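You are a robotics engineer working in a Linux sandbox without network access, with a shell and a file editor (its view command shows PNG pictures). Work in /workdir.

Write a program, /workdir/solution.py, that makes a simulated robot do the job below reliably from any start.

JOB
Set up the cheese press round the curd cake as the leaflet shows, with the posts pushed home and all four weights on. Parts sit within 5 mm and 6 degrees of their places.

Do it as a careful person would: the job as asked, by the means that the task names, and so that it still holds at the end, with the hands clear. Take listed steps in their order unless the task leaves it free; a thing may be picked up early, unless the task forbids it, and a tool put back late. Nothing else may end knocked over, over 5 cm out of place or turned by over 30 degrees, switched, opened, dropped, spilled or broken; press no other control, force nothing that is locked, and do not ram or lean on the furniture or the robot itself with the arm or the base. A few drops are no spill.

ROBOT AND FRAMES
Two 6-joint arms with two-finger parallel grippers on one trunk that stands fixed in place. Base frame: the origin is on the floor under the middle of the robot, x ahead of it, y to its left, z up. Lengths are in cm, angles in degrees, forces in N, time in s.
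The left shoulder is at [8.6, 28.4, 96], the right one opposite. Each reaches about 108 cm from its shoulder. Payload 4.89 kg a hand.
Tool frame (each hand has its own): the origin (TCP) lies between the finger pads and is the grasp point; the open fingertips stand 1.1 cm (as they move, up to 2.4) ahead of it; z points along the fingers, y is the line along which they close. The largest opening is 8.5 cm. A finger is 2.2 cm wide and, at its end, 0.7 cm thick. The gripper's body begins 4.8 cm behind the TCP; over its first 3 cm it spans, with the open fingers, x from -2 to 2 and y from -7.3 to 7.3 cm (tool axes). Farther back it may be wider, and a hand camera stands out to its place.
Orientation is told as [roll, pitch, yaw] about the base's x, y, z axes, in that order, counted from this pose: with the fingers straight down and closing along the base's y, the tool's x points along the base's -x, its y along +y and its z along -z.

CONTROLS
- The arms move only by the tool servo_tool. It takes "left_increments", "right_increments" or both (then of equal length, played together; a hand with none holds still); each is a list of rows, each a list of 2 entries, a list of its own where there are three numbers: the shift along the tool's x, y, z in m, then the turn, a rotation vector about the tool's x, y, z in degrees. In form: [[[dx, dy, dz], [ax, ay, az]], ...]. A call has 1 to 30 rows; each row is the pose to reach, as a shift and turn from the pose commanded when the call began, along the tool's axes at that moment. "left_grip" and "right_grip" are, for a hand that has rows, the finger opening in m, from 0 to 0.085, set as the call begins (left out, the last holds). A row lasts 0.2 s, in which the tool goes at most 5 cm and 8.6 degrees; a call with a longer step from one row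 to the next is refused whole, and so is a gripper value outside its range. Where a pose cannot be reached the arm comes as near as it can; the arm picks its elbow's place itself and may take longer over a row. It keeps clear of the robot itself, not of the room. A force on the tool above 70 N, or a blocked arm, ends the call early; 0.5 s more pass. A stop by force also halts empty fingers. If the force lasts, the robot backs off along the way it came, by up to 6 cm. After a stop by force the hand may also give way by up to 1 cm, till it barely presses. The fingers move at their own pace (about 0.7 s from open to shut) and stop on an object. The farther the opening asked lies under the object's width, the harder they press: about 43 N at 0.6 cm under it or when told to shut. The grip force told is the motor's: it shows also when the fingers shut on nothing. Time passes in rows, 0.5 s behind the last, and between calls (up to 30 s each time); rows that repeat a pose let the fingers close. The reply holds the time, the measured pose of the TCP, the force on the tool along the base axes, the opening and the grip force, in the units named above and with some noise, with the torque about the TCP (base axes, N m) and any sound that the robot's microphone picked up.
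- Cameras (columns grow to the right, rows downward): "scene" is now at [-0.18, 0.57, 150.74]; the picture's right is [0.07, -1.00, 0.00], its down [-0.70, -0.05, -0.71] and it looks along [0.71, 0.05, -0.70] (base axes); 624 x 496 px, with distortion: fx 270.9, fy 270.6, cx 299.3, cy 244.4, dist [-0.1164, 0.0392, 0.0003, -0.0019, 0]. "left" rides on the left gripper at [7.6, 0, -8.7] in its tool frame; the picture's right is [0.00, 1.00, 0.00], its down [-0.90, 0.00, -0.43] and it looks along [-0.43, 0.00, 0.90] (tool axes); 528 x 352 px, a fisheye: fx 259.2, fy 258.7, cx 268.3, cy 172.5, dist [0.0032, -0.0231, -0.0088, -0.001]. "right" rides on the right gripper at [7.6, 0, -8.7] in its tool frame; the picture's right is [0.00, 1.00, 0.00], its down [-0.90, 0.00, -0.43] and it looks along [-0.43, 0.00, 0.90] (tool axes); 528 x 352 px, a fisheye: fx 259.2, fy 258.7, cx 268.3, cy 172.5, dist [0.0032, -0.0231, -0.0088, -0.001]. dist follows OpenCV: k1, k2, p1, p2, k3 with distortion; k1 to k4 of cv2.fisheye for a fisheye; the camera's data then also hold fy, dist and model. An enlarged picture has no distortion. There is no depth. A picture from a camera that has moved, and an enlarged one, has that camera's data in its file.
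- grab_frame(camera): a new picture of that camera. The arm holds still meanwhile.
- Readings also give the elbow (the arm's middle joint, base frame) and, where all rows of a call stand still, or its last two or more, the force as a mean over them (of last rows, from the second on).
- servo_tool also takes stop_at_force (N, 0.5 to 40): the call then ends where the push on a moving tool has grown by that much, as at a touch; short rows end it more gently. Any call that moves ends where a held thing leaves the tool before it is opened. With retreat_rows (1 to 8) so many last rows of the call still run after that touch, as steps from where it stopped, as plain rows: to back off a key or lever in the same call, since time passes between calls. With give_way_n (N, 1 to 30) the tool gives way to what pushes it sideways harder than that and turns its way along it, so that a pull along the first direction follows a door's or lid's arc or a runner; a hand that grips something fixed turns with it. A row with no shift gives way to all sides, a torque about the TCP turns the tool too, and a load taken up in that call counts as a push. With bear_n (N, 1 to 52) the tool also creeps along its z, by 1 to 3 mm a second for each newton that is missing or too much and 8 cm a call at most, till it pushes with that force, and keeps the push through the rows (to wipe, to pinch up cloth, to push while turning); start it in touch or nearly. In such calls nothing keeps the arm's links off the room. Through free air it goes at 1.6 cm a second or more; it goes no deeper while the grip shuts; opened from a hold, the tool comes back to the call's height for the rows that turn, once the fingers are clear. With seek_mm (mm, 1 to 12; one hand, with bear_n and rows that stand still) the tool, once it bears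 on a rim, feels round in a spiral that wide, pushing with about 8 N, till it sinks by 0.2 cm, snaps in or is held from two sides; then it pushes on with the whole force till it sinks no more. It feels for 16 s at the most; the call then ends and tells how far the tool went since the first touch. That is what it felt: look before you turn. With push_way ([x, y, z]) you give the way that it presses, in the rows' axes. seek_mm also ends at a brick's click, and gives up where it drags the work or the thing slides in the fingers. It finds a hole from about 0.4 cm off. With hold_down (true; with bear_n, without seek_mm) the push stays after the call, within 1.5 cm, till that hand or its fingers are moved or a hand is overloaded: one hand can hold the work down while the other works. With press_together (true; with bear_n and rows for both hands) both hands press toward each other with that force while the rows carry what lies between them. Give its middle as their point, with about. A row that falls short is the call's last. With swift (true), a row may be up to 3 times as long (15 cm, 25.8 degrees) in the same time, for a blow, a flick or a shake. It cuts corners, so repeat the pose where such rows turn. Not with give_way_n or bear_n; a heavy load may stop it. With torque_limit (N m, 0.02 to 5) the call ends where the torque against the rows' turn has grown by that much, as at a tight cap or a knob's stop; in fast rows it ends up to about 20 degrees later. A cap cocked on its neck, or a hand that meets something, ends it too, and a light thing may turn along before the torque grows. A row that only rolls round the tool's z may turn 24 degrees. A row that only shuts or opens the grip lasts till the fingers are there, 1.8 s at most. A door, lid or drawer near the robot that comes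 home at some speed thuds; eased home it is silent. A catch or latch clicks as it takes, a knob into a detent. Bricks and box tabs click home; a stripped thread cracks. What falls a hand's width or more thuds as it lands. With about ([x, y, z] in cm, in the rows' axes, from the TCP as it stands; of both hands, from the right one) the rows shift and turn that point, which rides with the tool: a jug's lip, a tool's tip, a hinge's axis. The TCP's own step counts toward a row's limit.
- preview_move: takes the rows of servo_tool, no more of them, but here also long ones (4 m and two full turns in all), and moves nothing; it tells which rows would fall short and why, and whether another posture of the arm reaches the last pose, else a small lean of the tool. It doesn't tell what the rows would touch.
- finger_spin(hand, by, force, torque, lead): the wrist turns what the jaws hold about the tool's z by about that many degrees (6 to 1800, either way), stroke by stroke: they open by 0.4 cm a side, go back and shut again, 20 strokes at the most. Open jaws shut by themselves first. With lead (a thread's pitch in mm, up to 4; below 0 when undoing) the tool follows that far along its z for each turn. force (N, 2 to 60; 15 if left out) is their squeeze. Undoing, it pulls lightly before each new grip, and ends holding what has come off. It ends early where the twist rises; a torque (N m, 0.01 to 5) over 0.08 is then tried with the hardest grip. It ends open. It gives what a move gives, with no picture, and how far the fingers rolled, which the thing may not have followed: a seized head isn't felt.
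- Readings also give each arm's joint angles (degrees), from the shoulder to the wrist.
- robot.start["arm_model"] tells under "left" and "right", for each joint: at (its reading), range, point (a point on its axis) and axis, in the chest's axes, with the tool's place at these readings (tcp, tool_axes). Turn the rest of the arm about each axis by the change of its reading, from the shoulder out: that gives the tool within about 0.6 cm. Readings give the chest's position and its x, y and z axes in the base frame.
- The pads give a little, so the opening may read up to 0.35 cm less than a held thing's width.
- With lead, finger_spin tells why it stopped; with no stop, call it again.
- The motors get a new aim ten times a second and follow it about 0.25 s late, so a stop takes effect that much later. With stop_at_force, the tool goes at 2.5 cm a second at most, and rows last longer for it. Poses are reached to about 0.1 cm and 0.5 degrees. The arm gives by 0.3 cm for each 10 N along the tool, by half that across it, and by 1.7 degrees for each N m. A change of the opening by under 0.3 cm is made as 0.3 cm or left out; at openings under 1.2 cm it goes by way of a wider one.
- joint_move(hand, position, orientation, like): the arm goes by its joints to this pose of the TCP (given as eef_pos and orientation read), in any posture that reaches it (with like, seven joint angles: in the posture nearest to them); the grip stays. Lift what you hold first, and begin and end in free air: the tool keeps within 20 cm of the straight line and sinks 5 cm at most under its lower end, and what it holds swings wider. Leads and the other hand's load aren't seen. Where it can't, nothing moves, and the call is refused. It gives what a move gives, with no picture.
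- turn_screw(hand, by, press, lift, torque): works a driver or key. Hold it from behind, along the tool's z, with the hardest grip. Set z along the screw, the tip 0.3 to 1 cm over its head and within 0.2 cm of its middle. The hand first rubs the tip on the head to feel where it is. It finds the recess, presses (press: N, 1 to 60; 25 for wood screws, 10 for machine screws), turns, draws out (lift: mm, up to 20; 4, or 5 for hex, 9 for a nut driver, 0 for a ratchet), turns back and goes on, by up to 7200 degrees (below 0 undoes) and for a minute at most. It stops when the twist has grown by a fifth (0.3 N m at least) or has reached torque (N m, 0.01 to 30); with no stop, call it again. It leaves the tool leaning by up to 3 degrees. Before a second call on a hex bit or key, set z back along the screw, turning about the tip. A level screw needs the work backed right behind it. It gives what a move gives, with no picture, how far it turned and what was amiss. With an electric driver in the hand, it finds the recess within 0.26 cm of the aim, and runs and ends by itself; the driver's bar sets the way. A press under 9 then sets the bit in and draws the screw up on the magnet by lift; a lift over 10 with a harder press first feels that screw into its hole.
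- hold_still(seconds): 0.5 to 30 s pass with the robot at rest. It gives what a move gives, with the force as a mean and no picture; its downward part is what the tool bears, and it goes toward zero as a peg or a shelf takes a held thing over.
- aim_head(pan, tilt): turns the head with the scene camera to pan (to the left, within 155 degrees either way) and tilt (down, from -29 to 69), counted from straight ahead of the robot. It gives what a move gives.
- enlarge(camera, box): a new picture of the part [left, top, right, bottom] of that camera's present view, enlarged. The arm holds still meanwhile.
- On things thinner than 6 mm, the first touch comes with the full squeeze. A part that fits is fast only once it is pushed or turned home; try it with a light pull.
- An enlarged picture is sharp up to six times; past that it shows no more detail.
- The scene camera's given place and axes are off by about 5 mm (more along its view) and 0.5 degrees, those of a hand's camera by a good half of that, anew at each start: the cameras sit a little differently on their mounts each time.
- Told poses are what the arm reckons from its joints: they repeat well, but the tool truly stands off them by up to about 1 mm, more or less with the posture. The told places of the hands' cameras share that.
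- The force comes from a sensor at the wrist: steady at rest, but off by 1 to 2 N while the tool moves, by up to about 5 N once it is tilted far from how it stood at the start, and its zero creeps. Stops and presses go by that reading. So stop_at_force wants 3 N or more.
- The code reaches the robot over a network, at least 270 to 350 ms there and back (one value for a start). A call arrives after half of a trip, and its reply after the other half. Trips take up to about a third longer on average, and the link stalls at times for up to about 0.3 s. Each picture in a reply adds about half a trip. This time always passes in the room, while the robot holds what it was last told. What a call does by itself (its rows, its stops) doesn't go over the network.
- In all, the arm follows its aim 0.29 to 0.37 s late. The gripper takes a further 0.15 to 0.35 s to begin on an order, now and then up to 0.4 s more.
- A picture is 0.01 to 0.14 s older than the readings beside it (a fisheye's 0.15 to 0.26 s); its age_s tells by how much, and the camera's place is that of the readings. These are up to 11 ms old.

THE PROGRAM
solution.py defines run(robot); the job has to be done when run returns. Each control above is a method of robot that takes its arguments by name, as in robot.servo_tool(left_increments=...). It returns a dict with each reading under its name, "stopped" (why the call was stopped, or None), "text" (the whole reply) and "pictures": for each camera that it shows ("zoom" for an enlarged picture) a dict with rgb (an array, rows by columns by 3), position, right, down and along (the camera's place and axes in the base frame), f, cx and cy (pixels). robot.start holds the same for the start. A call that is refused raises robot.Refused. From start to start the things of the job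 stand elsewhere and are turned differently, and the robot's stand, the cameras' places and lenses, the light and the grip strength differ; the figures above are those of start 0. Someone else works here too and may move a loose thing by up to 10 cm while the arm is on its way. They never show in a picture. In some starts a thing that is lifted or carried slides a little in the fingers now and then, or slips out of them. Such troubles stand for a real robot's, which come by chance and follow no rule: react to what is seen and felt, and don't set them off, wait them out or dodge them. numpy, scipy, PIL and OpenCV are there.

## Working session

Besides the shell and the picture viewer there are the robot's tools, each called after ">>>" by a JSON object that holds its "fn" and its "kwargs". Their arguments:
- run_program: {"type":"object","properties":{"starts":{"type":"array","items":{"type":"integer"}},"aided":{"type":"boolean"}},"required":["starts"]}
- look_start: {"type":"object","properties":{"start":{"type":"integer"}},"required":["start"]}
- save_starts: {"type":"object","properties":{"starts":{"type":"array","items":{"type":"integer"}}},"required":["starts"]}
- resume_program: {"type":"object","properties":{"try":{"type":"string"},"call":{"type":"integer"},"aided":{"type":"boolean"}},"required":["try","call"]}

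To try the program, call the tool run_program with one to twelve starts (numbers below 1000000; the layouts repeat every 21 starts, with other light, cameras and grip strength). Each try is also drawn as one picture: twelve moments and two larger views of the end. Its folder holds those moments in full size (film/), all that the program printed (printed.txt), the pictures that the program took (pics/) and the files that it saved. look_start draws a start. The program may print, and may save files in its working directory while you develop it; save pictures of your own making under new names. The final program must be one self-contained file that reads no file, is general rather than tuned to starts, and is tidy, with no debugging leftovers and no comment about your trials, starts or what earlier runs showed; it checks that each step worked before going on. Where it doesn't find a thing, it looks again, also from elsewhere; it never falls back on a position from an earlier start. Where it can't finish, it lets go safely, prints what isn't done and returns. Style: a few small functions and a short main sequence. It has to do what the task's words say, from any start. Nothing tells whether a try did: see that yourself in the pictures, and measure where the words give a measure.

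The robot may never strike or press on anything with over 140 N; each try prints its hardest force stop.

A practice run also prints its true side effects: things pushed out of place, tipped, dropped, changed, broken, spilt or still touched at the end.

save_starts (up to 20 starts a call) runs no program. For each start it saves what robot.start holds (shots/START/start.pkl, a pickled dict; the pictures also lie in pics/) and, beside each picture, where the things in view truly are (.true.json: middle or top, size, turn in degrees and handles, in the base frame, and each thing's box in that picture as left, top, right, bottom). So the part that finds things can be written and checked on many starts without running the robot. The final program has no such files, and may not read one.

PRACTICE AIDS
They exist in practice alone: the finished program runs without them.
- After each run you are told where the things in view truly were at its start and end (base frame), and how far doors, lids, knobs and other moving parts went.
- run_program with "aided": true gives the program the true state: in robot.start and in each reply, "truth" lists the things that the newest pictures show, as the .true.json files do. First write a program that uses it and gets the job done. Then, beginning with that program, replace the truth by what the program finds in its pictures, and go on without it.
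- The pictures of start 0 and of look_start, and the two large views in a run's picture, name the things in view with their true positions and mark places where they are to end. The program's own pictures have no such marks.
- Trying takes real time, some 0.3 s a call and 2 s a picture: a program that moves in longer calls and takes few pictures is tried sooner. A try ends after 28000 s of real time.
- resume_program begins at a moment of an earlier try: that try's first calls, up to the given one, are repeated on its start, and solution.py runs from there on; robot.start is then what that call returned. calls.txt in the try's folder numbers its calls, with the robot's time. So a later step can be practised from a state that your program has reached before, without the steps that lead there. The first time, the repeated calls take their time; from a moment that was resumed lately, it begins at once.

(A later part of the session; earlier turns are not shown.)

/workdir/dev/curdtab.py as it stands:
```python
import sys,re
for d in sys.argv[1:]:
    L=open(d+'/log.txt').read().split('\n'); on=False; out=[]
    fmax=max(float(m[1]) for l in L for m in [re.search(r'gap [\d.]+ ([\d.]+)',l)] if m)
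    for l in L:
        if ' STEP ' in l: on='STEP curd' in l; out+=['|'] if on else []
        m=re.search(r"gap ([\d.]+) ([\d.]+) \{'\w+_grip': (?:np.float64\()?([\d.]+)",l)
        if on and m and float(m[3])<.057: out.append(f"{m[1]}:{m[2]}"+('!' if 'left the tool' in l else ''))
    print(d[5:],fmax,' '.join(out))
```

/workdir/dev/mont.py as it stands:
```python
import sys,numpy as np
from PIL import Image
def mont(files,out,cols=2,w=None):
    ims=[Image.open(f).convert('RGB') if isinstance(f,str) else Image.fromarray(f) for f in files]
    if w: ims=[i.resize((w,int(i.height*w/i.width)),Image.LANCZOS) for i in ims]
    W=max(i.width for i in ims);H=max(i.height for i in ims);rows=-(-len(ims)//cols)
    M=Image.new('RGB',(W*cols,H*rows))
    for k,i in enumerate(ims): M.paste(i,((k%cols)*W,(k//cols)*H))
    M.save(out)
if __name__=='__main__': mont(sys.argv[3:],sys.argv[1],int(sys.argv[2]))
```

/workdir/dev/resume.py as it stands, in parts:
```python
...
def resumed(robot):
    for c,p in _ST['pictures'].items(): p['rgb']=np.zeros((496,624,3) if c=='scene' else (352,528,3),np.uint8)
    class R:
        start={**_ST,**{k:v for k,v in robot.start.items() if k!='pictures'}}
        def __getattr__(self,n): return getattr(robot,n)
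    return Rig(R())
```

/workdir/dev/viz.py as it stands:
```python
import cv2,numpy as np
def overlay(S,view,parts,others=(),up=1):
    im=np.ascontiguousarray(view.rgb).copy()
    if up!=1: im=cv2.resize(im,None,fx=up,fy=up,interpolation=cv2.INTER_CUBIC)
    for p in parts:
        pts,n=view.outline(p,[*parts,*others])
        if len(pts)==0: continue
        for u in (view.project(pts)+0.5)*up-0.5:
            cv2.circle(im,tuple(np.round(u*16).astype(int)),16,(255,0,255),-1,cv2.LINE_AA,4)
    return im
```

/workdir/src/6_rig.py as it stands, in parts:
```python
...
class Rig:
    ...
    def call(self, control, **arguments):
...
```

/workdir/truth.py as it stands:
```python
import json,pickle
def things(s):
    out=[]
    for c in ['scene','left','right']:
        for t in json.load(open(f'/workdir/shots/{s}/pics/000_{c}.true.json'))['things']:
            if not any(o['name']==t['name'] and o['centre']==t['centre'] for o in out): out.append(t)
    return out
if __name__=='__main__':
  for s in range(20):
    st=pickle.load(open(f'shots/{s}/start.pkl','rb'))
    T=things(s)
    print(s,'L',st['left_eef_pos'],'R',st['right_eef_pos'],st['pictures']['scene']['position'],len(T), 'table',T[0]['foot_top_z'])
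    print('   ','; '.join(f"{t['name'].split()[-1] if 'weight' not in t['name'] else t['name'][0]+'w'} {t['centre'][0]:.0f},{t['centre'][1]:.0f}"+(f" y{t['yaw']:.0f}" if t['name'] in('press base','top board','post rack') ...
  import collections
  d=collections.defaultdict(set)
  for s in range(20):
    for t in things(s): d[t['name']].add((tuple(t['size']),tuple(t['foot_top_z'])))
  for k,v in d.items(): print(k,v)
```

```bash
cd /workdir; cat src/8_job.py; cat dev/harness.py dev/build.sh dev/lg.sh dev/resume.py
```

```text
# ---------------------------------------------------------------- the job

# The leaflet's order: the part, the part that bears it and how far above that one's foot it sits, the part
# that guides it, and how far above its seat it first meets the press.
STEPS = [("pan", "base", 3.2, "base", 0.9), ("curd", "pan", 0.7, "pan", 1.3), ("mould", "pan", 0.35, "pan", 5.4),
         ("follower", "curd", 5.0, "mould", 2.2), ("block", "follower", 1.2, "follower", 2.4),
         *[("post", "base", 1.1, "base", 2.1)] * 4, ("board", "block", 5.0, "post", 5.3),
         ("large weight", "board", 1.6, "board", 10.6), ("large weight", "board", 4.33, "board", 7.9),
         ("small weight", "board", 7.06, "board", 5.2), ("small weight", "board", 9.15, "board", 3.1)]
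HOVER = 2.0
TRIES = 6


class Seat:
    """The place of one step's part, by the newest measurements of the press."""

    def __init__(self, bench, kind, bearer, height, guide, depth):
        self.bench, self.kind, self.height, self.depth = bench, kind, height, depth
        self.bearer, self.guide = bearer, guide

    @property
    def guides(self):
        return [part for part in self.bench.all(self.guide) if part.kind != "post" or part in self.bench.seated]

    @property
    def T(self):
        bearer = self.bench.all(self.bearer)[0]
        middle = np.mean([part.point(z=part.shape.height) for part in self.guides], axis=0)
        if self.kind == "post":
            posts = [post for post in self.bench.all("post") if post in self.bench.seated or self.bearer == "rack"]
            holes = [bearer.point(*hole) for hole in bearer.shape.holes]
            middle = max(holes, key=lambda hole: hole[0] - 100 * any(np.linalg.norm(hole - p.at) < 2 for p in posts))
        return pose([*middle[:2], bearer.at[2] + self.height], self.bench.base.T[:3, :3])


class Spot:
    """A place on the table where a part may wait."""

    def __init__(self, T):
        self.T, self.guides, self.depth = T, [], 0.5


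class Job:
    def __init__(self, robot):
        self.rig = Rig(robot)
        self.bench = Bench(self.rig)
        self.part, self.grasp = None, None

    def go(self, arm, goal):
        way = self.bench.room.route(arm, arm.T, goal, hand_balls(arm.gap))
        if not way:
            raise Trouble(f"the {arm.name} arm finds no free way")
        arm.travel(way)

    def retire(self, arm):
        if np.linalg.norm(arm.T[:3, 3] - arm.home) > 1:
            self.go(arm, arm.parked(arm.roll()))
        arm.grip(8.5)
        arm.watch(self.bench.base.at)

    def choose(self, seat):
        """The part, arm, grasp and place of the next move: to the seat, else to a spot from where that works."""
        room, arms, rise = self.bench.room, self.rig.arms, seat.depth + HOVER
        parts = sorted((part for part in self.bench.loose if part.kind == seat.kind), key=lambda part: part.at[0])
        for part in parts:
            plan = plan_taking(room, arms, part, seat.T, rise)
            if plan:
                return part, *plan, seat
        for part in parts if seat.kind != "post" else ():
            for T in itertools.islice(self.bench.free_spots(part), 40):
                plan = plan_taking(room, arms, part, T, LIFT)
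                if plan and plan_taking(room.without(part), arms, Part(part.kind, T), seat.T, rise):
                    return part, *plan, Spot(T)
        raise Trouble(f"no way was found to bring the {seat.kind}")

    def take(self, arm, part, grasp):
        """Picks the part up with this grasp (the tool's pose in the part's frame)."""
        arm.roll_to(arm.roll(part.T @ grasp))
        arm.grip(opening(part.kind))
        self.go(arm, shifted(part.T @ grasp, LIFT * UP))
        self.bench.close_look(arm, part)
        arm.settle(shifted(part.T @ grasp, LIFT * UP))
        arm.lower(LIFT, 6, 0.4)
        if separation(arm.T, part.T @ grasp)[0] > 0.5:
            raise Trouble(f"the hand met something on its way down to the {part.kind}")
        self.bench.close_look(arm, part)
        arm.settle(part.T @ grasp)
        self.grasp, width = np.linalg.inv(part.T) @ arm.T, GRIPS[part.kind][0]
        if part.kind == "curd":
            arm.grip_softly(width)
            part.squash = pose([0, 0, 0], np.eye(3) - (1 - arm.gap / width) * np.outer(grasp[:3, 1], grasp[:3, 1]))
        else:
            arm.grip(max(width - 0.7, 0))
        if not arm.holds or arm.gap > width + 0.4:
            arm.grip(opening(part.kind))
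            raise Trouble(f"the fingers did not close on the {part.kind}")
        arm.rise(LIFT)

    def carried(self, arm):
        """The held part, where the hand now has it."""
        if not arm.holds:
            raise Trouble(f"the {self.part.kind} has left the hand")
        self.part.T = arm.T @ np.linalg.inv(self.grasp)
        return self.part

    def line_up(self, arm, place, spin):
        """Brings the held part just over its place, measuring anew how it sits in the hand."""
        for _ in range(4):
            part = self.carried(arm)
            if self.bench.measure(part, place.guides, self.grasp) < 0.6:
                raise Trouble(f"the {part.kind} is not seen in the hand")
            self.grasp = np.linalg.inv(part.T) @ arm.T
            goal = shifted(place.T @ spin, (place.depth + 0.8) * UP)
            log('off',part.at-goal[:3,3],separation(part.T,goal)[1])
            if np.linalg.norm((part.at - goal[:3, 3]) * [1, 1, 0.2]) < 0.08 and separation(part.T, goal)[1] < 0.8:
                break
            arm.settle(goal @ self.grasp)

    def put(self, arm, place):
        """Sets the held part down in its place and lets go."""
        part = self.part
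        plan = plan_setting(self.bench.room, arm, part, self.grasp, place.T, place.depth + HOVER)
        if not plan:
            raise Trouble(f"the {part.kind} cannot be set down as it is held")
        arm.travel(plan[1], 3.0)
        for _ in range(3):
            self.line_up(arm, place, plan[0])
            arm.lower(self.carried(arm).at[2] - place.T[2, 3] + 0.15, 4, 0.15)
            short = self.carried(arm).at[2] - place.T[2, 3]
            log('lowered',part.at-place.T[:3,3])
            if short < 0.4:
                break
            arm.rise(place.depth + 0.8 - short)
        else:
            raise Trouble(f"the {part.kind} does not go down into its place")
        arm.grip(opening(part.kind, 1.0))
        part.squash = np.eye(4)
        arm.rise(max(place.depth + HOVER, LIFT))

    def push_home(self, arm, post):
        """Presses on the post's top with the shut fingertips till it snaps in."""
        snaps, R = self.rig.snaps, arm.T[:3, :3]
        arm.grip(0)
        for force in (24, 36):
            arm.settle(pose(post.point(z=post.shape.height + 0.5) - R @ [-1.1, 0, fingertip(0)], R))
            arm.lower(0.5 + force / 13, force, 0.12)
            arm.rise(4)
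            if self.rig.snaps > snaps:
                return
        raise Trouble("the post did not snap home")

    def move_part(self, seat):
        """One move of a part toward the seat. Returns whether the step is done."""
        bench = self.bench
        part, arm, grasp, place = self.choose(seat)
        self.part = part
        log('STEP',seat.kind,arm.name,round(180-lean(grasp)),'' if place is seat else 'RELAY')
        self.take(arm, part, grasp)
        self.put(arm, place)
        if place is not seat:
            return False
        share = bench.measure(part, seat.guides, self.grasp)
        off = part.at - seat.T[:3, 3]
        log('SEATED',part.kind,off,round(lean(part.T),1),round(share,2))
        if share < 0.6 or np.linalg.norm(off) > 0.4 or lean(part.T) > 5:
            raise Trouble(f"the {part.kind} does not sit in its place")
        if part.kind == "post":
            self.push_home(arm, part)
        bench.loose.remove(part)
        bench.seated.append(part)
        return True

    def set_aside(self, arm):
        """Puts the held part down where there is room; a post goes back into the rack."""
        part = self.carried(arm)
        places = map(Spot, itertools.islice(self.bench.free_spots(part), 40))
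        for place in [Seat(self.bench, "post", "rack", 0.8, "rack", 3.7)] if part.kind == "post" else places:
            if plan_setting(self.bench.room, arm, part, self.grasp, place.T, place.depth + HOVER):
                return self.put(arm, place)
        raise Trouble(f"no place was found for the {part.kind}")

    def clear_hands(self):
        """Empties the hands and takes them home."""
        for arm in self.rig.arms:
            if arm.holds:
                self.set_aside(arm)
            self.retire(arm)

    def do(self, seat):
        """Does one step; after any trouble it looks at the table anew and tries again."""
        for _ in range(TRIES):
            done, doubted = False, None
            try:
                done = self.move_part(seat)
            except Trouble as trouble:
                doubted = self.part if isinstance(trouble, Lost) else None
                log('TROUBLE',trouble)
                print(f"{seat.kind}: {trouble}")
                self.bench.overview(); self.bench.side_views()
            self.clear_hands()
            self.bench.take_stock(doubted)
            if done:
                return
        raise Trouble(f"the {seat.kind} could not be put in its place")


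def run(robot):
    job = Job(robot); _JOB[0]=job.bench
    try:
        job.bench.survey()
        for step in STEPS:
            job.do(Seat(job.bench, *step))
        print("done")
    except Trouble as trouble:
        log('GIVE UP',trouble); print('GIVE UP',trouble)

# ---- development harness
import pickle as _pk, time as _tm, traceback as _tb
_LOG=open('log.txt','w'); _VIEWS=[]; _RIG=[None]; _N=[0]; _PICS=[0]
np.set_printoptions(precision=2,suppress=True,linewidth=200)
def log(*a):
    r=_RIG[0]; print(f"[{_N[0]} {r.reading['time_s'] if r else 0}]",*a,file=_LOG,flush=True)
_call=Rig.call
def _call2(self,control,**kw):
    _RIG[0]=self; _N[0]+=1
    r=_call(self,control,**kw)
    if control in('enlarge','grab_frame'): _PICS[0]+=1
    if control=='servo_tool':
        h='left' if 'left_increments' in kw else 'right'
        extra={k:v for k,v in kw.items() if 'increments' not in k}
        known=('time_s','left_e','right_e','left_o','right_o','left_f','right_f','left_t','right_t','left_g','right_g','left_j','right_j','chest','head','left joints','right joints','left_mean','right_mean')
        more=[l for l in r['text'].split('\n') if not l.startswith(known)]
        log('   .',h[0],len(kw[h+'_increments']),r[h+'_eef_pos'],r[h+'_orientation'],'F',r.get(h+'_mean force',r[h+'_ft_force']),'gap',r[h+'_finger_gap'],r[h+'_gripper_force'],extra or '',more or '')
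    return r
Rig.call=_call2
_look=Rig.look
def _look2(self,camera,points):
    v=_look(self,camera,points)
    import sys; f=sys._getframe(1); tag='<'.join(g.f_code.co_name for g in (f,f.f_back) if g)
    v.index=len(_VIEWS); job=globals().get('_JOB',[None])[0]
    _VIEWS.append(dict(n=_N[0],pic=_PICS[0],tag=tag,camera=camera,data={k:x for k,x in v.data.items() if k!='rgb'},mount=v.mount.copy(),balls=v.robot_balls,
        tools={a.name:(a.T,a.gap) for a in self.arms},truth=self.reading.get('truth'),parts=[(p.kind,p.T.copy()) for p in job.parts] if job else None))
    log('   look',v.index,camera,tag,round(v.data['f']))
    return v
Rig.look=_look2
_run=run
def run(robot):
    t=_tm.process_time()
    try: _run(robot)
    except Exception: log(_tb.format_exc()); print(_tb.format_exc()[-600:])
    finally: log('END cpu',_tm.process_time()-t); _pk.dump(_VIEWS,open('views.pkl','wb'))
_JOB=[None]
_NM={'press base':'base','whey pan':'pan','curd cake':'curd','cheese mould':'mould','pusher block':'block','top board':'board','press post':'post','post rack':'rack','curd saucer':'saucer'}
_TRUE={}
def report(job,parts,views,ref=None):
    T=job.rig.reading.get('truth') or []; T=T.get('things',[]) if isinstance(T,dict) else T
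    def err(p):
        c=[p.point(z=(4.1 if p.kind=='base' else p.shape.height)/2)-t['centre'] for t in T if _NM.get(t['name'],t['name'])==p.kind]
        return min(c,key=np.linalg.norm) if c else None
    out=[]
    for p in parts:
        e=err(p)
        if ref and e is not None and err(ref) is not None: e=e-err(ref)
        out.append(f"{p.kind}{p.at if len(parts)>1 else ''} ev{evidence(p,views,job.parts)*100:.0f}"+(f" err{e}" if e is not None else ''))
    return '; '.join(out)
#!/bin/bash
# build.sh [extra files]: sources + extras + harness -> solution.py
cd /workdir; cat src/*.py "$@" dev/harness.py > solution.py; python3 -m py_compile solution.py
#!/bin/bash
# lg.sh RUN START from to : compact log between two call numbers
awk -v a=$3 -v b=$4 '{n=substr($1,2)+0} n>=a&&n<=b' /workdir/runs/$(printf %03d $1)_start$2/log.txt | grep -v '   look' | sed -E "s/the force on the tool changed.*/force/; s/; the commanded pose.*//; s/np.float64//; s/\((left|right) hand\)//; s/(0\.0[0-9]{3})[0-9]+/\1/; s/ +/ /g; s/'(left|right)_grip'/g/; s/stop_at_force/saf/" | cut -c1-${5:-170}
_ST={'arm_model': {'left': {'at': [-9.26, 5.56, 0.0, 104.37, 109.84, 90.08, -9.23], 'range': [[-170.0, 170.0], [-95.0, 112.0], [0.0, 0.0], [2.0, 164.0], [-66.0, 273.0], [-170.0, 170.0], [-175.0, 175.0]], 'point': [[6.0, 42.0, 0.0], [8.22, 28.38, 0.0], [8.22, 28.38, 0.0], [10.18, 41.97, 42.3], [46.55, 47.9, 28.94], [48.6, 35.36, 28.94], [58.45, 36.98, 18.92]], 'axis': [[0.0, 0.0, -1.0], [-0.1608, 0.987, 0.0], [0.0, 0.0, 0.0], [-0.1608, 0.987, 0.0], [0.1608, -0.987, 0.0], [0.987, 0.1608, -0.0017], [0.0019, -0.0011, 1.0]], 'slides': [False, False, False, False, False, False, False], 'tcp': [58.42, 37.0, 4.72], 'tool_axes': [[-1.0, -0.0004, 0.0019], [-0.0004, 1.0, 0.0011], [-0.0019, 0.0011, -1.0]]}, 'right':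 {'at': [8.21, 20.56, 0.0, 83.74, 104.27, 89.97, 8.3], 'range': [[-170.0, 170.0], [-95.0, 112.0], [0.0, 0.0], [2.0, 164.0], [-66.0, 273.0], [-170.0, 170.0], [-175.0, 175.0]], 'point': [[6.0, -42.0, 0.0], [4.03, -28.34, 0.0], [4.03, -28.34, 0.0], [20.68, -39.17, 39.79], [58.27, -33.75, 30.11], [56.46, -21.18, 30.11], [66.35, -19.75, 20.1]], 'axis': [[0.0, 0.0, 1.0], [-0.1428, 0.9897, 0.0], [0.0, 0.0, 0.0], [-0.1428, 0.9897, 0.0], [0.1428, -0.9897, 0.0], [-0.9897, -0.1428, 0.0005], [-0.0006, 0.0004, -1.0]], 'slides': [False, False, False, False, False, False, False], 'tcp': [66.34, -19.74, 5.9], 'tool_axes': [[-1.0, 0.0015, 0.0006], [0.0015, 1.0, 0.0004], [-0.0006, 0.0004, -1.0]]}}, 'pictures': {'scene': {'position': [0.62, -0.23, 152.58], 'right': [-0.0252, -0.9997, 0.0], 'down': [-0.5375, 0.0136, -0.8431], 'along': [0.8429, -0.0213, -0.5377], 'f': 305.8, 'cx': 299.3, 'cy': 244.4, 'fy': 305.5, 'dist': [-0.1164, 0.0392, 0.0003, -0.0019, 0.0], 'model': 'radial', 'age_s': 0.025}, 'right': {'position': [58.8, -19.65, 110.53], 'right': [0.001, 1.0, -0.0003], 'down': [0.9027, -0.0009, 0.4303], 'along': [0.4303, -0.0008, -0.9027], 'f': 259.2, 'cx': 268.3, 'cy': 172.5, 'fy': 258.7, 'dist': [0.0032, -0.0231, -0.0088, -0.001], 'model': 'fisheye', 'age_s': 0.18}, 'left': {'position': [50.73, 37.09, 109.43], 'right': [-0.0009, 1.0, 0.0004], 'down': [0.9033, 0.0006, 0.4289], 'along': [0.4289, 0.0007, -0.9033], 'f': 259.2, 'cx': 268.3, 'cy': 172.5, 'fy': 258.7, 'dist': [0.0032, -0.0231, -0.0088, -0.001], 'model': 'fisheye', 'age_s': 0.222}}}
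def resumed(robot):
    for c,p in _ST['pictures'].items(): p['rgb']=np.zeros((496,624,3) if c=='scene' else (352,528,3),np.uint8)
    class R:
        start={**_ST,**{k:v for k,v in robot.start.items() if k!='pictures'}}
        def __getattr__(self,n): return getattr(robot,n)
    return Rig(R())
```

View /workdir/start0/pics/000_scene.png

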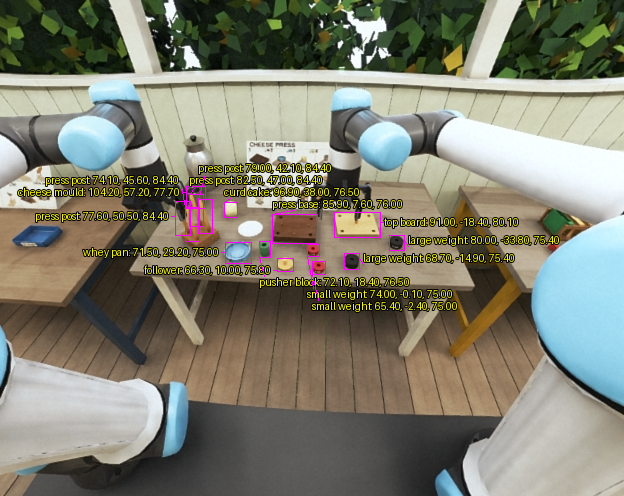

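```bash
cd /workdir; ls runs/016_start4 runs/016_start4/film; grep -nE "STEP|TROUBLE|GIVE|SEATED" runs/016_start4/log.txt | cut -c1-140; cat dev/e3.py
```

```text
runs/016_start4:
calls.txt
film
film.png
log.txt
pics
printed.txt
solution.py
views.pkl

runs/016_start4/film:
00_0s.png
01_60s.png
02_119s.png
03_210s.png
04_294s.png
05_413s.png
06_644s.png
07_885s.png
08_1097s.png
09_1288s.png
10_1587s.png
11_1809s.png
63:[37 119.2] STEP pan right 39 
74:[45 174.1] TROUBLE the pan is not where it was seen
93:[61 200.6] STEP pan right 39 
126:[85 252.8] SEATED pan [-0.03  0.08  0.03] 0.1 0.95
139:[96 277.3] STEP curd left 39 
180:[126 330.8] SEATED curd [ 0.04 -0.01  0.03] 0.2 0.9
192:[136 347.6] STEP mould left 39 
226:[161 405.2] SEATED mould [-0.06 -0.07 -0.07] 0.6 0.94
239:[172 430.1] STEP follower right 32 
274:[198 485.4] SEATED follower [ 0.02 -0.02 -0.03] 0.3 0.82
287:[209 510.0] STEP block right 39 
322:[235 565.3] SEATED block [-0.01  0.01 -0.04] 0.1 0.94
335:[246 589.5] STEP post left 39 
376:[276 642.9] SEATED post [ 0.04 -0.04  0.07] 0.3 0.82
392:[290 670.6] STEP post left 39 
435:[322 733.4] SEATED post [0.02 0.   0.07] 0.0 0.88
452:[337 770.6] STEP post left 39 
559:[413 874.1] SEATED post [ 0.04  0.01 -0.47] 0.3 0.49
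560:[413 874.1] TROUBLE the post does not sit in its place
607:[456 994.8] STEP post left 39 
641:[481 1040.4] SEATED post [0.01 0.04 0.18] 0.0 0.85
687:[523 1168.2] TROUBLE no way was found to bring the post
731:[563 1274.7] TROUBLE no way was found to bring the post
775:[603 1381.8] TROUBLE no way was found to bring the post
819:[643 1488.6] TROUBLE no way was found to bring the post
863:[683 1595.4] TROUBLE no way was found to bring the post
907:[723 1702.3] TROUBLE no way was found to bring the post
951:[763 1809.2] GIVE UP the post could not be put in its place
def run(robot):
    rig=resumed(robot); arm=rig.arms[0]; T0=arm.T
    def z(): return [t['centre'][2] for t in rig.call('grab_frame',camera='left')['truth'] if 'cake' in t['name']]
    def rows(gap,dz): rig.call('servo_tool',left_increments=[[[0,0,dz],[0,0,0]]],left_grip=gap/100)
    def peek(n):
        rs=[rig.call('hold_still',seconds=.5) for _ in range(n)]
        return f"{rs[-1]['left_finger_gap']}:{np.mean([r['left_gripper_force'] for r in rs]):.1f}"
    for g in (5.35,5.3,5.25,5.2,5.15,5.1,5.0):
        rows(6.2,-1e-3); peek(1); rows(g,1e-3); a=peek(4); z0=z()
        try:
            arm.rise(1.5); z1=z(); T=arm.T
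            for k in range(2): arm.move(shifted(T,[0,-5,0]),3); arm.move(T,3)
        except Trouble as t: z1='lost'
        print(g,a,z0,z1,z(),peek(3))
        try: arm.move(shifted(T0,[0,0,1.5]),3); arm.move(T0,1)
        except Trouble as t: arm.grip(7.3); arm.move(T0,1)
    out=[]
    for k in range(16):
        rows(6.2,-1e-3); peek(1); rows(4.7,1e-3); out.append(peek(3))
    print(*out)
    arm.grip(7.3)
```

```bash
cd /workdir; dev/lg.sh 16 4 337 414 210
```

```text
[337 770.6] stock [('bas', 94), ('rac', 95), ('boa', 96), ('sma', 95), ('sma', 92), ('lar', 96), ('lar', 95), ('lea', 75), ('pos', 94), ('pos', 90), ('sau', 92), ('pan', 88), ('cur', 0), ('mou', 86), ('fol', 67
[337 770.6] STEP post left 39 
[338 778.2] . l 13 [44.03, 48.0, 112.02] [0.2, 0.1, -114.8] F [-0.7, -0.1, 0.1] gap 8.5 0.0 
[339 780.6] . l 3 [44.03, 48.0, 112.02] [0.2, 0.1, -114.8] F [-0.37, -0.32, 0.09] gap 3.12 0.1 {g: 0.0309} 
[340 784.8] . l 16 [88.71, 29.63, 98.83] [-0.3, 38.7, -143.6] F [0.8, -0.4, 0.0] gap 3.12 0.1 
[341 784.8] close_look post [-0.07 -0.05 0. ] post ev63 err[ 0.06 0.05 -0.01] near []
[342 786.9] . l 2 [88.57, 29.54, 98.97] [0.1, 39.2, -143.4] F [0.9, 0.1, 0.2] gap 3.12 0.1 
[343 791.5] . l 18 [88.56, 29.58, 92.0] [0.1, 39.2, -143.4] F [0.6, -0.1, 0.1] gap 3.12 0.1 {'saf': 6} 
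[344 791.5] close_look post [-0.01 0.05 0. ] post ev76 err[ 0.04 0.1 -0.01] near []
[345 794.3] . l 3 [88.56, 29.58, 92.02] [0.2, 39.2, -143.3] F [0.83, 0.04, 0.22] gap 1.4 24.9 {g: 0.0069} 
[346 797.1] . l 9 [88.55, 29.57, 99.0] [0.1, 39.2, -143.4] F [0.8, -0.2, -0.8] gap 1.4 24.8 
[347 801.0] . l 14 [74.71, 0.25, 96.41] [0.1, 39.2, -165.1] F [1.0, -0.4, -0.3] gap 1.4 24.5 
[350 801.0] press post [ 0.06 0.01 -0.02] lean [-0.22 0.19] [(1.0, 48), (0.97, 64)] post ev87 err[-0.07 -0.09 -0.06] guide [0. 0. 0.] base 0.96 
[350 801.0] off [-0.02 -0.01 1.19] 0.296773373049014
[351 804.3] . l 2 [74.82, 0.25, 95.23] [0.2, 39.2, -165.1] F [0.7, -0.2, 0.1] gap 1.4 24.9 
[354 804.3] press post [-0.15 -0.13 -0.21] lean [0.18 0.64] [(1.0, 43), (0.98, 65)] post ev87 err[-0.13 -0.17 -0.25] guide [0. 0. 0.] base 0.95 
[354 804.3] off [-0.05 -0.16 -0.2 ] 0.6693130252102883
[355 807.8] . l 2 [74.81, 0.19, 95.38] [-1.0, 39.4, -166.2] F [0.8, -0.5, 0.0] gap 1.4 24.2 
[356 809.2] . l 2 [74.82, 0.2, 95.38] [-0.3, 39.3, -165.3] F [1.1, -0.6, -0.3] gap 1.4 24.7 
[359 809.2] press post [-0.09 -0.18 -0.07] lean [0.57 0.8 ] [(1.0, 40), (1.0, 66)] post ev88 err[-0.15 -0.15 -0.37] guide [0. 0. 0.] base 0.95 
[359 809.2] off [-0.15 -0.27 -0.11] 0.9853072205079311
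[360 812.5] . l 2 [74.82, 0.25, 95.55] [-1.5, 40.1, -166.0] F [1.1, -0.7, -0.4] gap 1.4 24.6 
[363 812.5] press post [-0.24 -0.28 -0.23] lean [0.72 0.53] [(1.0, 40), (0.95, 66)] post ev85 err[-0.3 -0.29 -0.51] guide [0. 0. 0.] base 0.95 
[363 812.5] off [-0.22 -0.17 -0.16] 0.9128975122416725
[364 816.0] . l 2 [74.79, 0.23, 95.69] [-2.0, 41.1, -166.8] F [0.4, -0.4, -0.1] gap 1.4 24.7 
[365 819.4] . l 21 [74.79, 0.25, 94.4] [-2.0, 41.2, -166.7] F [1.4, -0.6, 0.4] gap 1.4 25.2 {'saf': 4} ["stopped in row 13 : force
[365 819.4] lowered [0.05 0.02 1.6 ]
[366 821.0] . l 3 [74.76, 0.24, 95.64] [-2.0, 41.1, -166.7] F [1.0, 0.0, -0.4] gap 1.4 24.5 
[369 821.0] press post [-0.06 -0.12 -0.14] lean [0.16 0.3 ] [(0.97, 100), (0.92, 66)] post ev87 err[-0.24 -0.38 -0.66] guide [0. 0. 0.] base 0.96 
[369 821.0] off [-0.06 -0.12 -0.21] 0.39157232643105644
[370 824.4] . l 2 [74.79, 0.24, 95.93] [-2.0, 41.1, -166.7] F [0.6, -0.7, -0.3] gap 1.4 25.0 
[371 825.8] . l 2 [74.77, 0.31, 95.79] [-2.5, 41.7, -166.6] F [1.3, -0.6, -0.4] gap 1.4 24.6 
[372 827.2] . l 2 [74.76, 0.24, 95.87] [-1.9, 41.1, -166.2] F [1.2, -0.5, -0.5] gap 1.4 24.9 
[375 827.2] press post [-0.08 0.01 -0.21] lean [0.37 0.35] [(0.91, 100), (0.91, 68)] post ev88 err[-0.28 -0.38 -0.94] guide [0. 0. 0.] base 0.95 
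[375 827.2] off [-0.14 -0.12 -0.19] 0.56051526186839
[376 830.6] . l 2 [74.85, 0.21, 96.05] [-2.5, 41.7, -167.1] F [1.1, -0.5, -0.4] gap 1.4 24.7 
[377 832.1] . l 2 [74.76, 0.34, 96.05] [-2.4, 41.7, -167.1] F [1.3, -0.5, -0.3] gap 1.4 24.4 
[378 833.5] . l 2 [74.74, 0.24, 96.04] [-2.0, 41.0, -166.2] F [0.8, -0.5, -0.3] gap 1.4 25.1 
[381 833.5] press post [ 0.07 -0.03 -0.16] lean [0.32 0.38] [(0.92, 99), (0.93, 68)] post ev86 err[-0.27 -0.38 -1.03] guide [0. 0. 0.] base 0.94 
[381 833.5] off [-0.12 -0.14 -0.18] 0.5863525543486693
[382 836.9] . l 2 [74.75, 0.23, 96.25] [-2.5, 41.7, -166.6] F [1.2, -0.5, -0.4] gap 1.4 25.0 
[385 836.9] press post [-0.2 -0.26 -0.18] lean [0.28 0.6 ] [(0.94, 97), (0.9, 68)] post ev86 err[-0.38 -0.55 -1.19] guide [0. 0. 0.] base 0.95 
[385 836.9] off [-0.12 -0.24 -0.14] 0.6997295423345278
[386 840.3] . l 2 [74.87, 0.24, 96.38] [-3.1, 41.8, -167.5] F [1.0, -0.4, -0.7] gap 1.4 25.0 
[387 841.7] . l 2 [74.76, 0.33, 96.34] [-3.5, 42.3, -167.4] F [1.3, -0.9, -0.2] gap 1.4 25.4 
[388 846.1] . l 21 [74.7, 0.32, 94.39] [-3.4, 42.4, -167.4] F [1.3, -0.6, 0.6] gap 1.4 25.0 {'saf': 4} ["stopped in row 18 : force
[388 846.1] lowered [0. 0.11 0.91]
[389 847.7] . l 3 [74.72, 0.37, 96.31] [-3.4, 42.3, -167.4] F [0.8, -0.7, -0.5] gap 1.4 24.7 
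[392 847.7] press post [ 0.16 0.23 -0.39] lean [-0.58 -0.93] [(0.87, 98), (0.89, 70)] post ev81 err[-0.25 -0.38 -1.71] guide [0. 0. 0.] base 0.95 
[392 847.7] off [ 0.15 0.39 -0.46] 1.0961386149011967
[393 851.0] . l 2 [74.73, 0.25, 96.87] [-2.2, 41.6, -166.6] F [1.0, -0.3, -0.4] gap 1.4 25.0 
[394 852.4] . l 2 [74.82, 0.25, 96.77] [-2.3, 41.6, -166.6] F [0.5, -0.6, -0.4] gap 1.4 24.9 
[397 852.4] press post [-0.2 -0.18 -0.14] lean [0.4 0.48] [(0.86, 97), (0.86, 70)] post ev81 err[-0.35 -0.55 -1.81] guide [0. 0. 0.] base 0.95 
[397 852.4] off [-0.12 -0.22 -0.16] 0.633119967175081
[398 855.9] . l 2 [74.84, 0.35, 96.88] [-2.9, 41.7, -167.0] F [0.6, -0.6, -0.6] gap 1.4 25.1 
[401 855.9] press post [-0.1 -0.38 -0.04] lean [0.53 1.36] [(0.9, 92), (0.87, 70)] post ev80 err[-0.42 -0.63 -1.84] guide [0. 0. 0.] base 0.95 
[401 855.9] off [-0.2 -0.35 -0.09] 1.4607940559286563
[402 859.3] . l 2 [74.81, 0.21, 96.98] [-4.6, 43.0, -168.7] F [1.0, -0.1, -1.2] gap 1.4 24.6 
[403 860.7] . l 2 [74.83, 0.29, 96.95] [-4.7, 42.5, -168.3] F [0.4, -0.6, -0.9] gap 1.4 24.8 
[406 860.7] press post [ 0.23 0.58 -0.6 ] lean [-0.55 -1.9 ] [(0.89, 99), (0.85, 72)] post ev80 err[-0.31 -0.38 -2.46] guide [0. 0. 0.] base 0.96 
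[406 860.7] off [ 0.18 0.66 -0.61] 1.9823270612061288
[407 864.2] . l 2 [74.84, 0.32, 97.57] [-2.1, 41.5, -166.5] F [1.1, -0.1, -0.7] gap 1.4 24.1 
[408 869.3] . l 21 [74.88, 0.33, 94.57] [-2.1, 41.5, -166.5] F [0.6, -0.7, -0.2] gap 1.4 24.8 {'saf': 4} 
[408 869.3] lowered [ 0.04 -0.02 -0.11]
[409 871.3] . l 3 [74.88, 0.33, 94.57] [-2.1, 41.5, -166.5] F [0.69, -0.71, -0.2] gap 2.38 0.0 {g: 0.024} 
[410 874.1] . l 9 [74.88, 0.34, 101.55] [-2.1, 41.5, -166.5] F [0.9, -0.6, -0.7] gap 2.38 0.1 
[413 874.1] press post [-0. 0.03 -0.36] lean [0.04 0.34] [(0.74, 98), (0.35, 83), (0.27, 26)] post ev52 err[-10.16 0.65 -0.42] guide [0. 0. 0.] base 0.96 SEARCHED 0.49 0.49
[413 874.1] SEATED post [ 0.04 0.01 -0.47] 0.3 0.49
[413 874.1] TROUBLE the post does not sit in its place
```

```bash
cd /workdir; cat dev/show.py dev/crop.py dev/lib.py; grep -n "look" runs/016_start4/log.txt | awk -F'[][ ]' '$2>=340 && $2<=364' | cut -c1-90
```

```text
from lib import *
# show.py run start idx... : views with the program's belief drawn in
S=load(); vs=load_views(S,int(sys.argv[1]),sys.argv[2]); ims=[]
for i in map(int,sys.argv[3:]):
    v=vs[i]; ps=[S.Part(k,T) for k,T in (v.rec.get('after') or v.rec['parts'] or [])]
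    im=overlay(S,v,ps); cv2.putText(im,f"{i} {v.rec['camera']} {v.rec['tag'][:30]}",(5,18),0,.55,(255,255,0),2); ims.append(im)
mont(ims,'pics/m.png',min(3,len(ims)),480)
from lib import *
# crop.py run start kind idx... : crops round the part of that kind nearest to the base axis, plain above and with outline below
S=load(); vs=load_views(S,int(sys.argv[1]),sys.argv[2]); kind=sys.argv[3]; A=[];B=[]
for i in map(int,sys.argv[4:]):
    v=vs[i]; ps=[S.Part(k,T) for k,T in v.rec['parts']]
    tools=[t[0][:3,3] for t in v.rec['tools'].values()]
    p=min((p for p in ps if p.kind==kind),key=lambda p:min(np.linalg.norm(p.middle-t) for t in tools))
    c=v.project(p.middle); h=v.pixels_per_cm(p.middle)*(max(p.shape.extent,p.shape.height/2)*1.5+.5); up=170/h
    for L,im in ((A,cv2.resize(v.rgb,None,fx=up,fy=up,interpolation=cv2.INTER_CUBIC)),(B,overlay(S,v,[p],ps,up))):
        im=cv2.copyMakeBorder(im,200,200,200,200,0); x,y=(c*up+200).astype(int); L.append(im[max(y-170,0):y+170,max(x-170,0):x+170])
mont(A+B,'pics/m.png',len(A))
import pickle,sys,numpy as np,types,glob,cv2
sys.path.insert(0,'/workdir'); sys.path.insert(0,'/workdir/dev')
from truth import things
from viz import overlay
from mont import mont
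np.set_printoptions(precision=2,suppress=True,linewidth=170)
def load():
    S=types.ModuleType('S'); sys.modules['S']=S
    for f in sorted(glob.glob('/workdir/src/*.py')): exec(compile(open(f).read(),f,'exec'),S.__dict__)
    return S
NM={'press base':'base','whey pan':'pan','curd cake':'curd','cheese mould':'mould','pusher block':'block','top board':'board','press post':'post','post rack':'rack','curd saucer':'saucer'}
def start(s): return pickle.load(open(f'/workdir/shots/{s}/start.pkl','rb'))
def true_parts(S,T):
    ps=[S.Part(NM.get(t['name'],t['name']),S.pose([*t['centre'][:2],t['centre'][2]-t['size'][2]/2 if t['tilt'] else t['foot_top_z'][0]],S.turn('z',t['yaw']))) for t in T]
    posts=[p for p in ps if p.kind=='post']
    if len(posts)==4 and not any(p.kind=='rack' for p in ps):
        ps.append(S.Part('rack',S.pose([*np.mean([p.at[:2] for p in posts],0),74],posts[0].T[:3,:3])))
    return ps
from PIL import Image
def load_views(S,run,st='*'):
    d=glob.glob(f'/workdir/runs/{run:03d}_start{st}')[0]
    files=sorted([f for f in glob.glob(d+'/pics/*.png') if not f.split('/')[-1].startswith('000_')],key=lambda f:int(f.split('/')[-1].split('_')[0]))
    out=[]
    for r in pickle.load(open(d+'/views.pkl','rb')):
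        v=S.View({**r['data'],'rgb':np.array(Image.open(files[r['pic']-1]).convert('RGB'))},r['mount'],r['balls']); v.rec=r; v.start=int(d.split('start')[-1]); out.append(v)
    return out
456:[341 784.8]    look 144 left close_look<take 545
457:[341 784.8] close_look post [-0.07 -0.05  0.  ] post ev63 err[ 0.06  0.05 -0.01] near 
460:[344 791.5]    look 145 left close_look<take 230
461:[344 791.5] close_look post [-0.01  0.05  0.  ] post ev76 err[ 0.04  0.1  -0.01] near 
465:[348 801.0]    look 146 left measure<line_up 123
466:[349 801.0]    look 147 right measure<line_up 982
467:[350 801.0]    look 148 scene measure<line_up 1424
471:[352 804.3]    look 149 left measure<line_up 123
472:[353 804.3]    look 150 right measure<line_up 1013
473:[354 804.3]    look 151 scene measure<line_up 1455
478:[357 809.2]    look 152 left measure<line_up 123
479:[358 809.2]    look 153 right measure<line_up 1013
480:[359 809.2]    look 154 scene measure<line_up 1455
484:[361 812.5]    look 155 left measure<line_up 123
485:[362 812.5]    look 156 right measure<line_up 1005
486:[363 812.5]    look 157 scene measure<line_up 1455
```

```bash
cd /workdir; python3 dev/show.py 16 4 146 147 148 155 156 157
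```

```text
(no output)
```

View /workdir/pics/m.png

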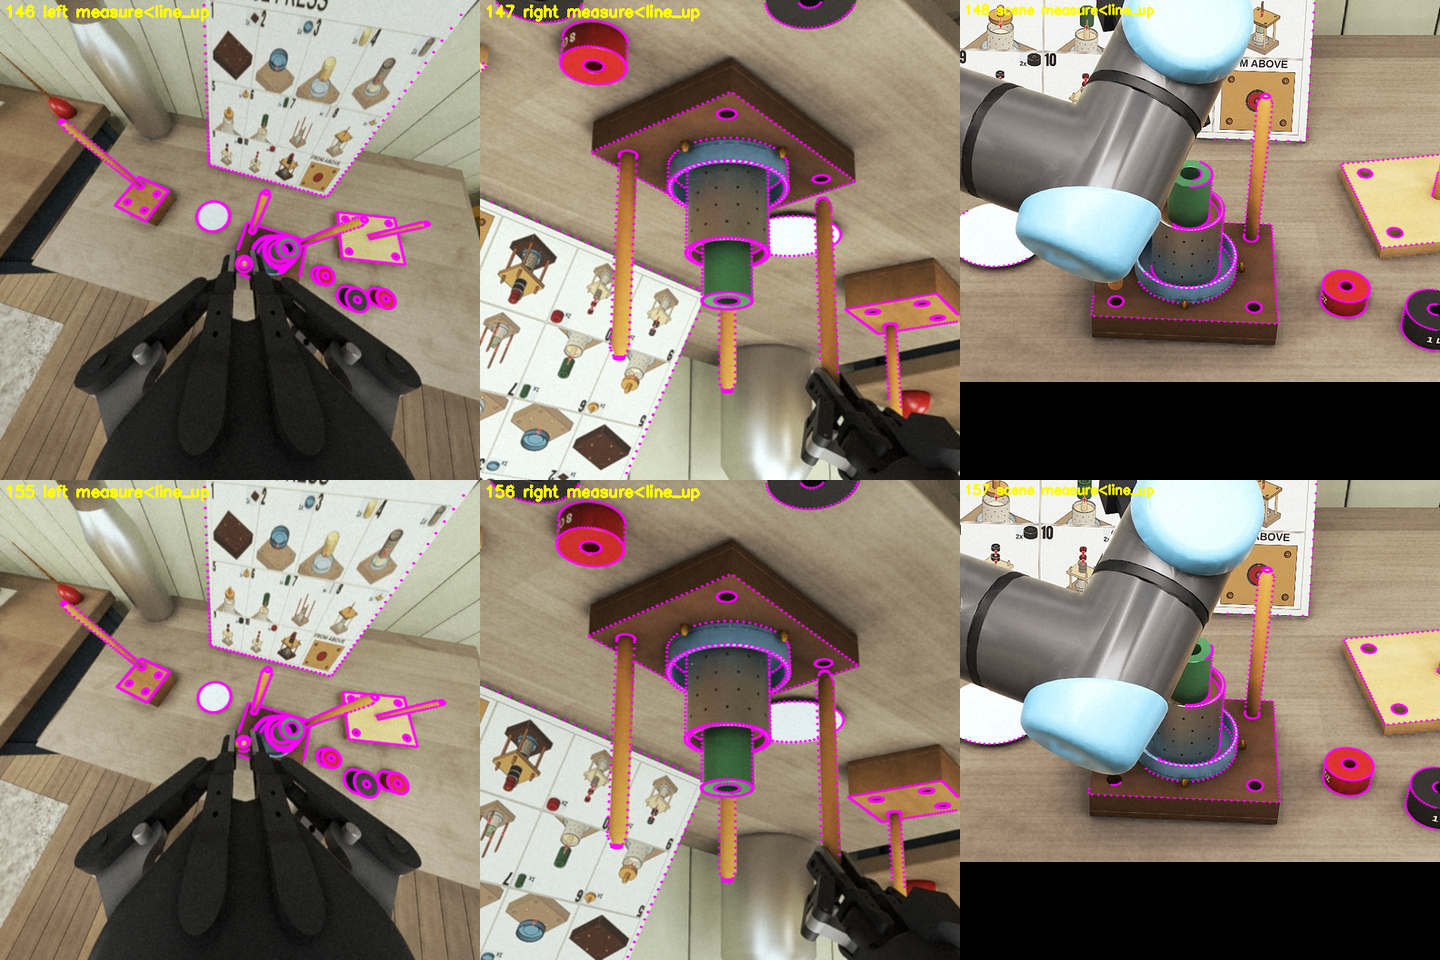

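```bash
cd /workdir; for r in runs/01[7-9]* runs/020*; do echo "== $r"; cut -c1-900 $r/printed.txt | head -30; done
```

```text
== runs/017_start10
[[5.6, 5.6, 5.0]]
 return ' '.join(rd(rig.call('grab_frame',camera='left')) for _ in range(n))
                        ~~~~~~~~^^^^^^^^^^^^^^^^^^^^^^^^^^^^^^^^^^^^^^^^^^^^^^^^^^^^^^^^^^^^
  File "solution.py", line 1239, in <genexpr>
    def peek(n): return ' '.join(rd(rig.call('grab_frame',camera='left')) for _ in range(n))
                                 ~~^^^^^^^^^^^^^^^^^^^^^^^^^^^^^^^^^^^^^^
  File "solution.py", line 1235, in rd
    def rd(r): return f"{r['left_finger_gap']}:{r['left_gripper_force']}"+('!' if r['stopped'] else '')
                         ~^^^^^^^^^^^^^^^^^^^
KeyError: 'left_finger_gap'

== runs/018_start10
[[5.6, 5.6, 5.0]]
5.13:2.2(1.8) 5.13:1.5 5.13:1.5 5.13:1.3 5.13:0.9 [[5.6, 5.6, 5.0]]
5.27:1.3(1.4) 5.24:1.0 5.24:1.3 5.24:1.3 5.24:0.9 [[5.6, 5.6, 5.0]]
5.2:1.2(1.6) 5.2:1.0 5.2:0.6 5.2:1.3 5.2:0.9 [[5.6, 5.6, 5.0]]
5.24:1.6(1.5) 5.24:0.6 5.24:1.6 5.24:0.6 5.24:1.0 [[5.6, 5.6, 5.0]]
5.92:0.1!(2.4) 4.96:1.8 4.96:2.0 4.96:2.0 4.96:1.8 [[5.6, 5.6, 5.0]]
4.96:3.0(1.5) 4.96:2.4 4.96:2.3 4.96:2.0 4.96:2.8 [[5.6, 5.6, 5.0]]
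5.0:0.5!(2.5) 5.0:1.7 5.0:1.1 5.0:1.0 5.0:1.2 [[5.6, 5.6, 5.0]]
4.93:1.5(1.5) 4.93:1.0 4.93:1.2 4.93:1.4 4.93:1.3 [[5.6, 5.6, 5.0]]
[[5.6, 5.6, 5.0]]
== runs/019_start10
4.93:2.7(1.8)4.93>4.93:2.8 5.0:0.5(1.8)4.96>4.96:1.0 4.93:1.4(1.7)4.93>4.93:1.4 4.83:2.0(1.7)4.83>4.83:1.7 4.79:1.4(1.8)4.79>4.79:1.8 4.73:2.1(1.8)4.73>4.73:2.4 4.93:2.6(1.7)4.9>4.9:1.5 4.93:1.5(1.7)4.96>4.93:1.8 4.76:1.8(1.7)4.76>4.76:1.8 4.9:0.7(1.8)4.9>4.9:1.1 4.83:1.5(1.7)4.83>4.83:1.5 4.9:1.4(1.7)4.9>4.9:1.4 4.79:1.9(1.8)4.79>4.79:1.8 4.9:1.5(1.7)4.83>4.83:1.6 4.93:0.9(1.7)4.9>4.9:1.1 4.79:1.6(1.8)4.79>4.79:1.4 4.79:1.5(1.7)4.79>4.79:1.6 4.59:0.1(1.7)4.9>4.9:1.1 4.22:9.7(1.8)4.93>4.93:0.5 4.79:1.3(1.8)4.79>4.79:1.5 4.62:0.2(1.7)4.9>4.9:1.3 4.79:1.8(1.7)4.79>4.79:1.5 4.79:1.4(1.8)4.79>4.79:1.3 4.79:1.5(1.7)4.79>4.79:1.3
== runs/020_start0
5.35 5.36:0.9 [76.5] [76.5] [76.5] 5.36:0.8
5.3 5.16:1.0 [76.5] [77.4] [76.5] 5.16:1.4
5.25 5.2:1.0 [76.5] [77.5] [76.5] 5.2:1.1
5.2 5.2:0.7 [76.5] [77.2] [76.5] 5.2:0.8
5.15 5.16:1.3 [76.5] lost [77.3] 5.16:1.2
5.1 5.12:0.9 [76.5] lost [76.8] 5.12:0.6
5.0 5.08:1.1 [76.5] [77.2] [76.9] 5.08:1.2
4.56:4.3 4.56:4.2 4.68:3.5 4.72:1.1 4.64:2.1 4.64:1.8 4.64:1.7 4.76:1.2 4.68:1.5 4.72:1.4 4.76:1.2 4.8:1.0 4.72:1.3 4.68:1.6 4.72:1.6 4.76:1.5
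```

```bash
cd /workdir; python3 dev/curdtab.py runs/01[3-6]* | cut -c1-220; cat dev/first.py
```

```text
013_start1 19.8 | 4.8:4.0
013_start2 39.4 | 5.6:1.6!
013_start3 41.2 | 4.76:3.8
013_start4 0.3 
013_start6 30.3 
013_start7 30.8 | 4.75:3.4
014_start2 5.5 
015_start2 43.3 | 5.6:0.0 5.15:2.3 4.93:2.7
015_start3 41.3 | 5.63:0.1 5.28:1.3 4.76:3.7
015_start5 33.6 | 5.64:0.1 5.28:1.2 4.97:2.6 4.68:4.6
015_start6 30.4 | 5.64:0.1 5.28:0.7 4.92:1.6 4.68:4.3 | 5.64:0.1 5.28:1.0 4.92:1.9 4.68:4.1
016_start0 43.3 | 5.64:0.1 5.24:0.9 4.96:1.4! 4.52:3.0 | 5.6:0.0 5.28:0.0 4.92:0.6 4.68:1.3! 4.2:4.6
016_start10 30.5 | 5.64:0.3 5.27:1.1 5.0:1.0! 4.62:1.7! 4.25:4.9
016_start14 35.7 | 5.63:0.1 5.29:0.6 4.97:2.6 4.67:5.2
016_start15 43.2 | 5.6:0.1 5.24:1.0 5.0:2.0 4.64:5.3
016_start17 27.6 | 5.64:0.0 5.29:1.0 4.91:2.0 4.67:4.2
016_start19 22.2 | 5.62:0.3 5.4:2.7! | 5.62:0.1 5.29:0.4! 5.33:0.3! 4.74:3.0!
016_start4 39.3 | 5.66:0.1 5.23:1.3 4.76:3.1
016_start7 30.3 | 5.63:0.1 5.28:1.9 4.99:2.0! 4.73:3.2
import sys,re,glob
# first in-hand measurement of each move: shift and lean, and number of line-up rounds
for d in sys.argv[1:]:
    out=[];first=False
    for l in open(d+'/log.txt'):
        if ' STEP ' in l: first=True; out.append([l.split('STEP ')[1][:3],'',0])
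        m=re.search(r'press ([a-z ]+) \[(.*?)\] lean \[(.*?)\]',l)
        if m and first:
            first=False; s=[float(x) for x in m[2].split()]; le=[float(x) for x in m[3].split()]
            out[-1][1]=f"{(s[0]**2+s[1]**2)**.5:.1f},{s[2]:.1f},{(le[0]**2+le[1]**2)**.5:.0f}°"
        if '] off [' in l: out[-1][2]+=1
    print(d[5:],' '.join(f"{a}:{b}x{c}" for a,b,c in out))
```

```bash
cd /workdir; cat > dev/e4.py <<'E'
def run(robot):
    rig=resumed(robot); arm=rig.arms[0]; T0=arm.T
    def ask(g,n=3):
        t=rig.reading['time_s']; r=rig.call('servo_tool',left_increments=[[[0,0,0],[0,0,0]]]*n,left_grip=g/100)
        return f"{r['left_finger_gap']}{'!' if r['stopped'] else ''}"
    def peek(n):
        rs=[rig.call('hold_still',seconds=.5) for _ in range(n)]
        return f"{rs[-1]['left_finger_gap']}:{np.mean([r['left_gripper_force'] for r in rs]):.1f}"
    for d in (.05,.1,.14,.16,.2,.25,.29):
        out=[]
        for k in range(5):
            a=ask(7.0); g=float(a); out.append(f"{a}>{ask(7.0-d)}>{ask(7.0-d)}"); ask(8)
        print(d,*out)
    for g in (7.0,6.9,6.5):
        out=[]
        for k in range(12): ask(8); out.append(ask(g))
        print(g,*out)
E
dev/build.sh dev/resume.py dev/e4.py
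```

```text
(no output)
```

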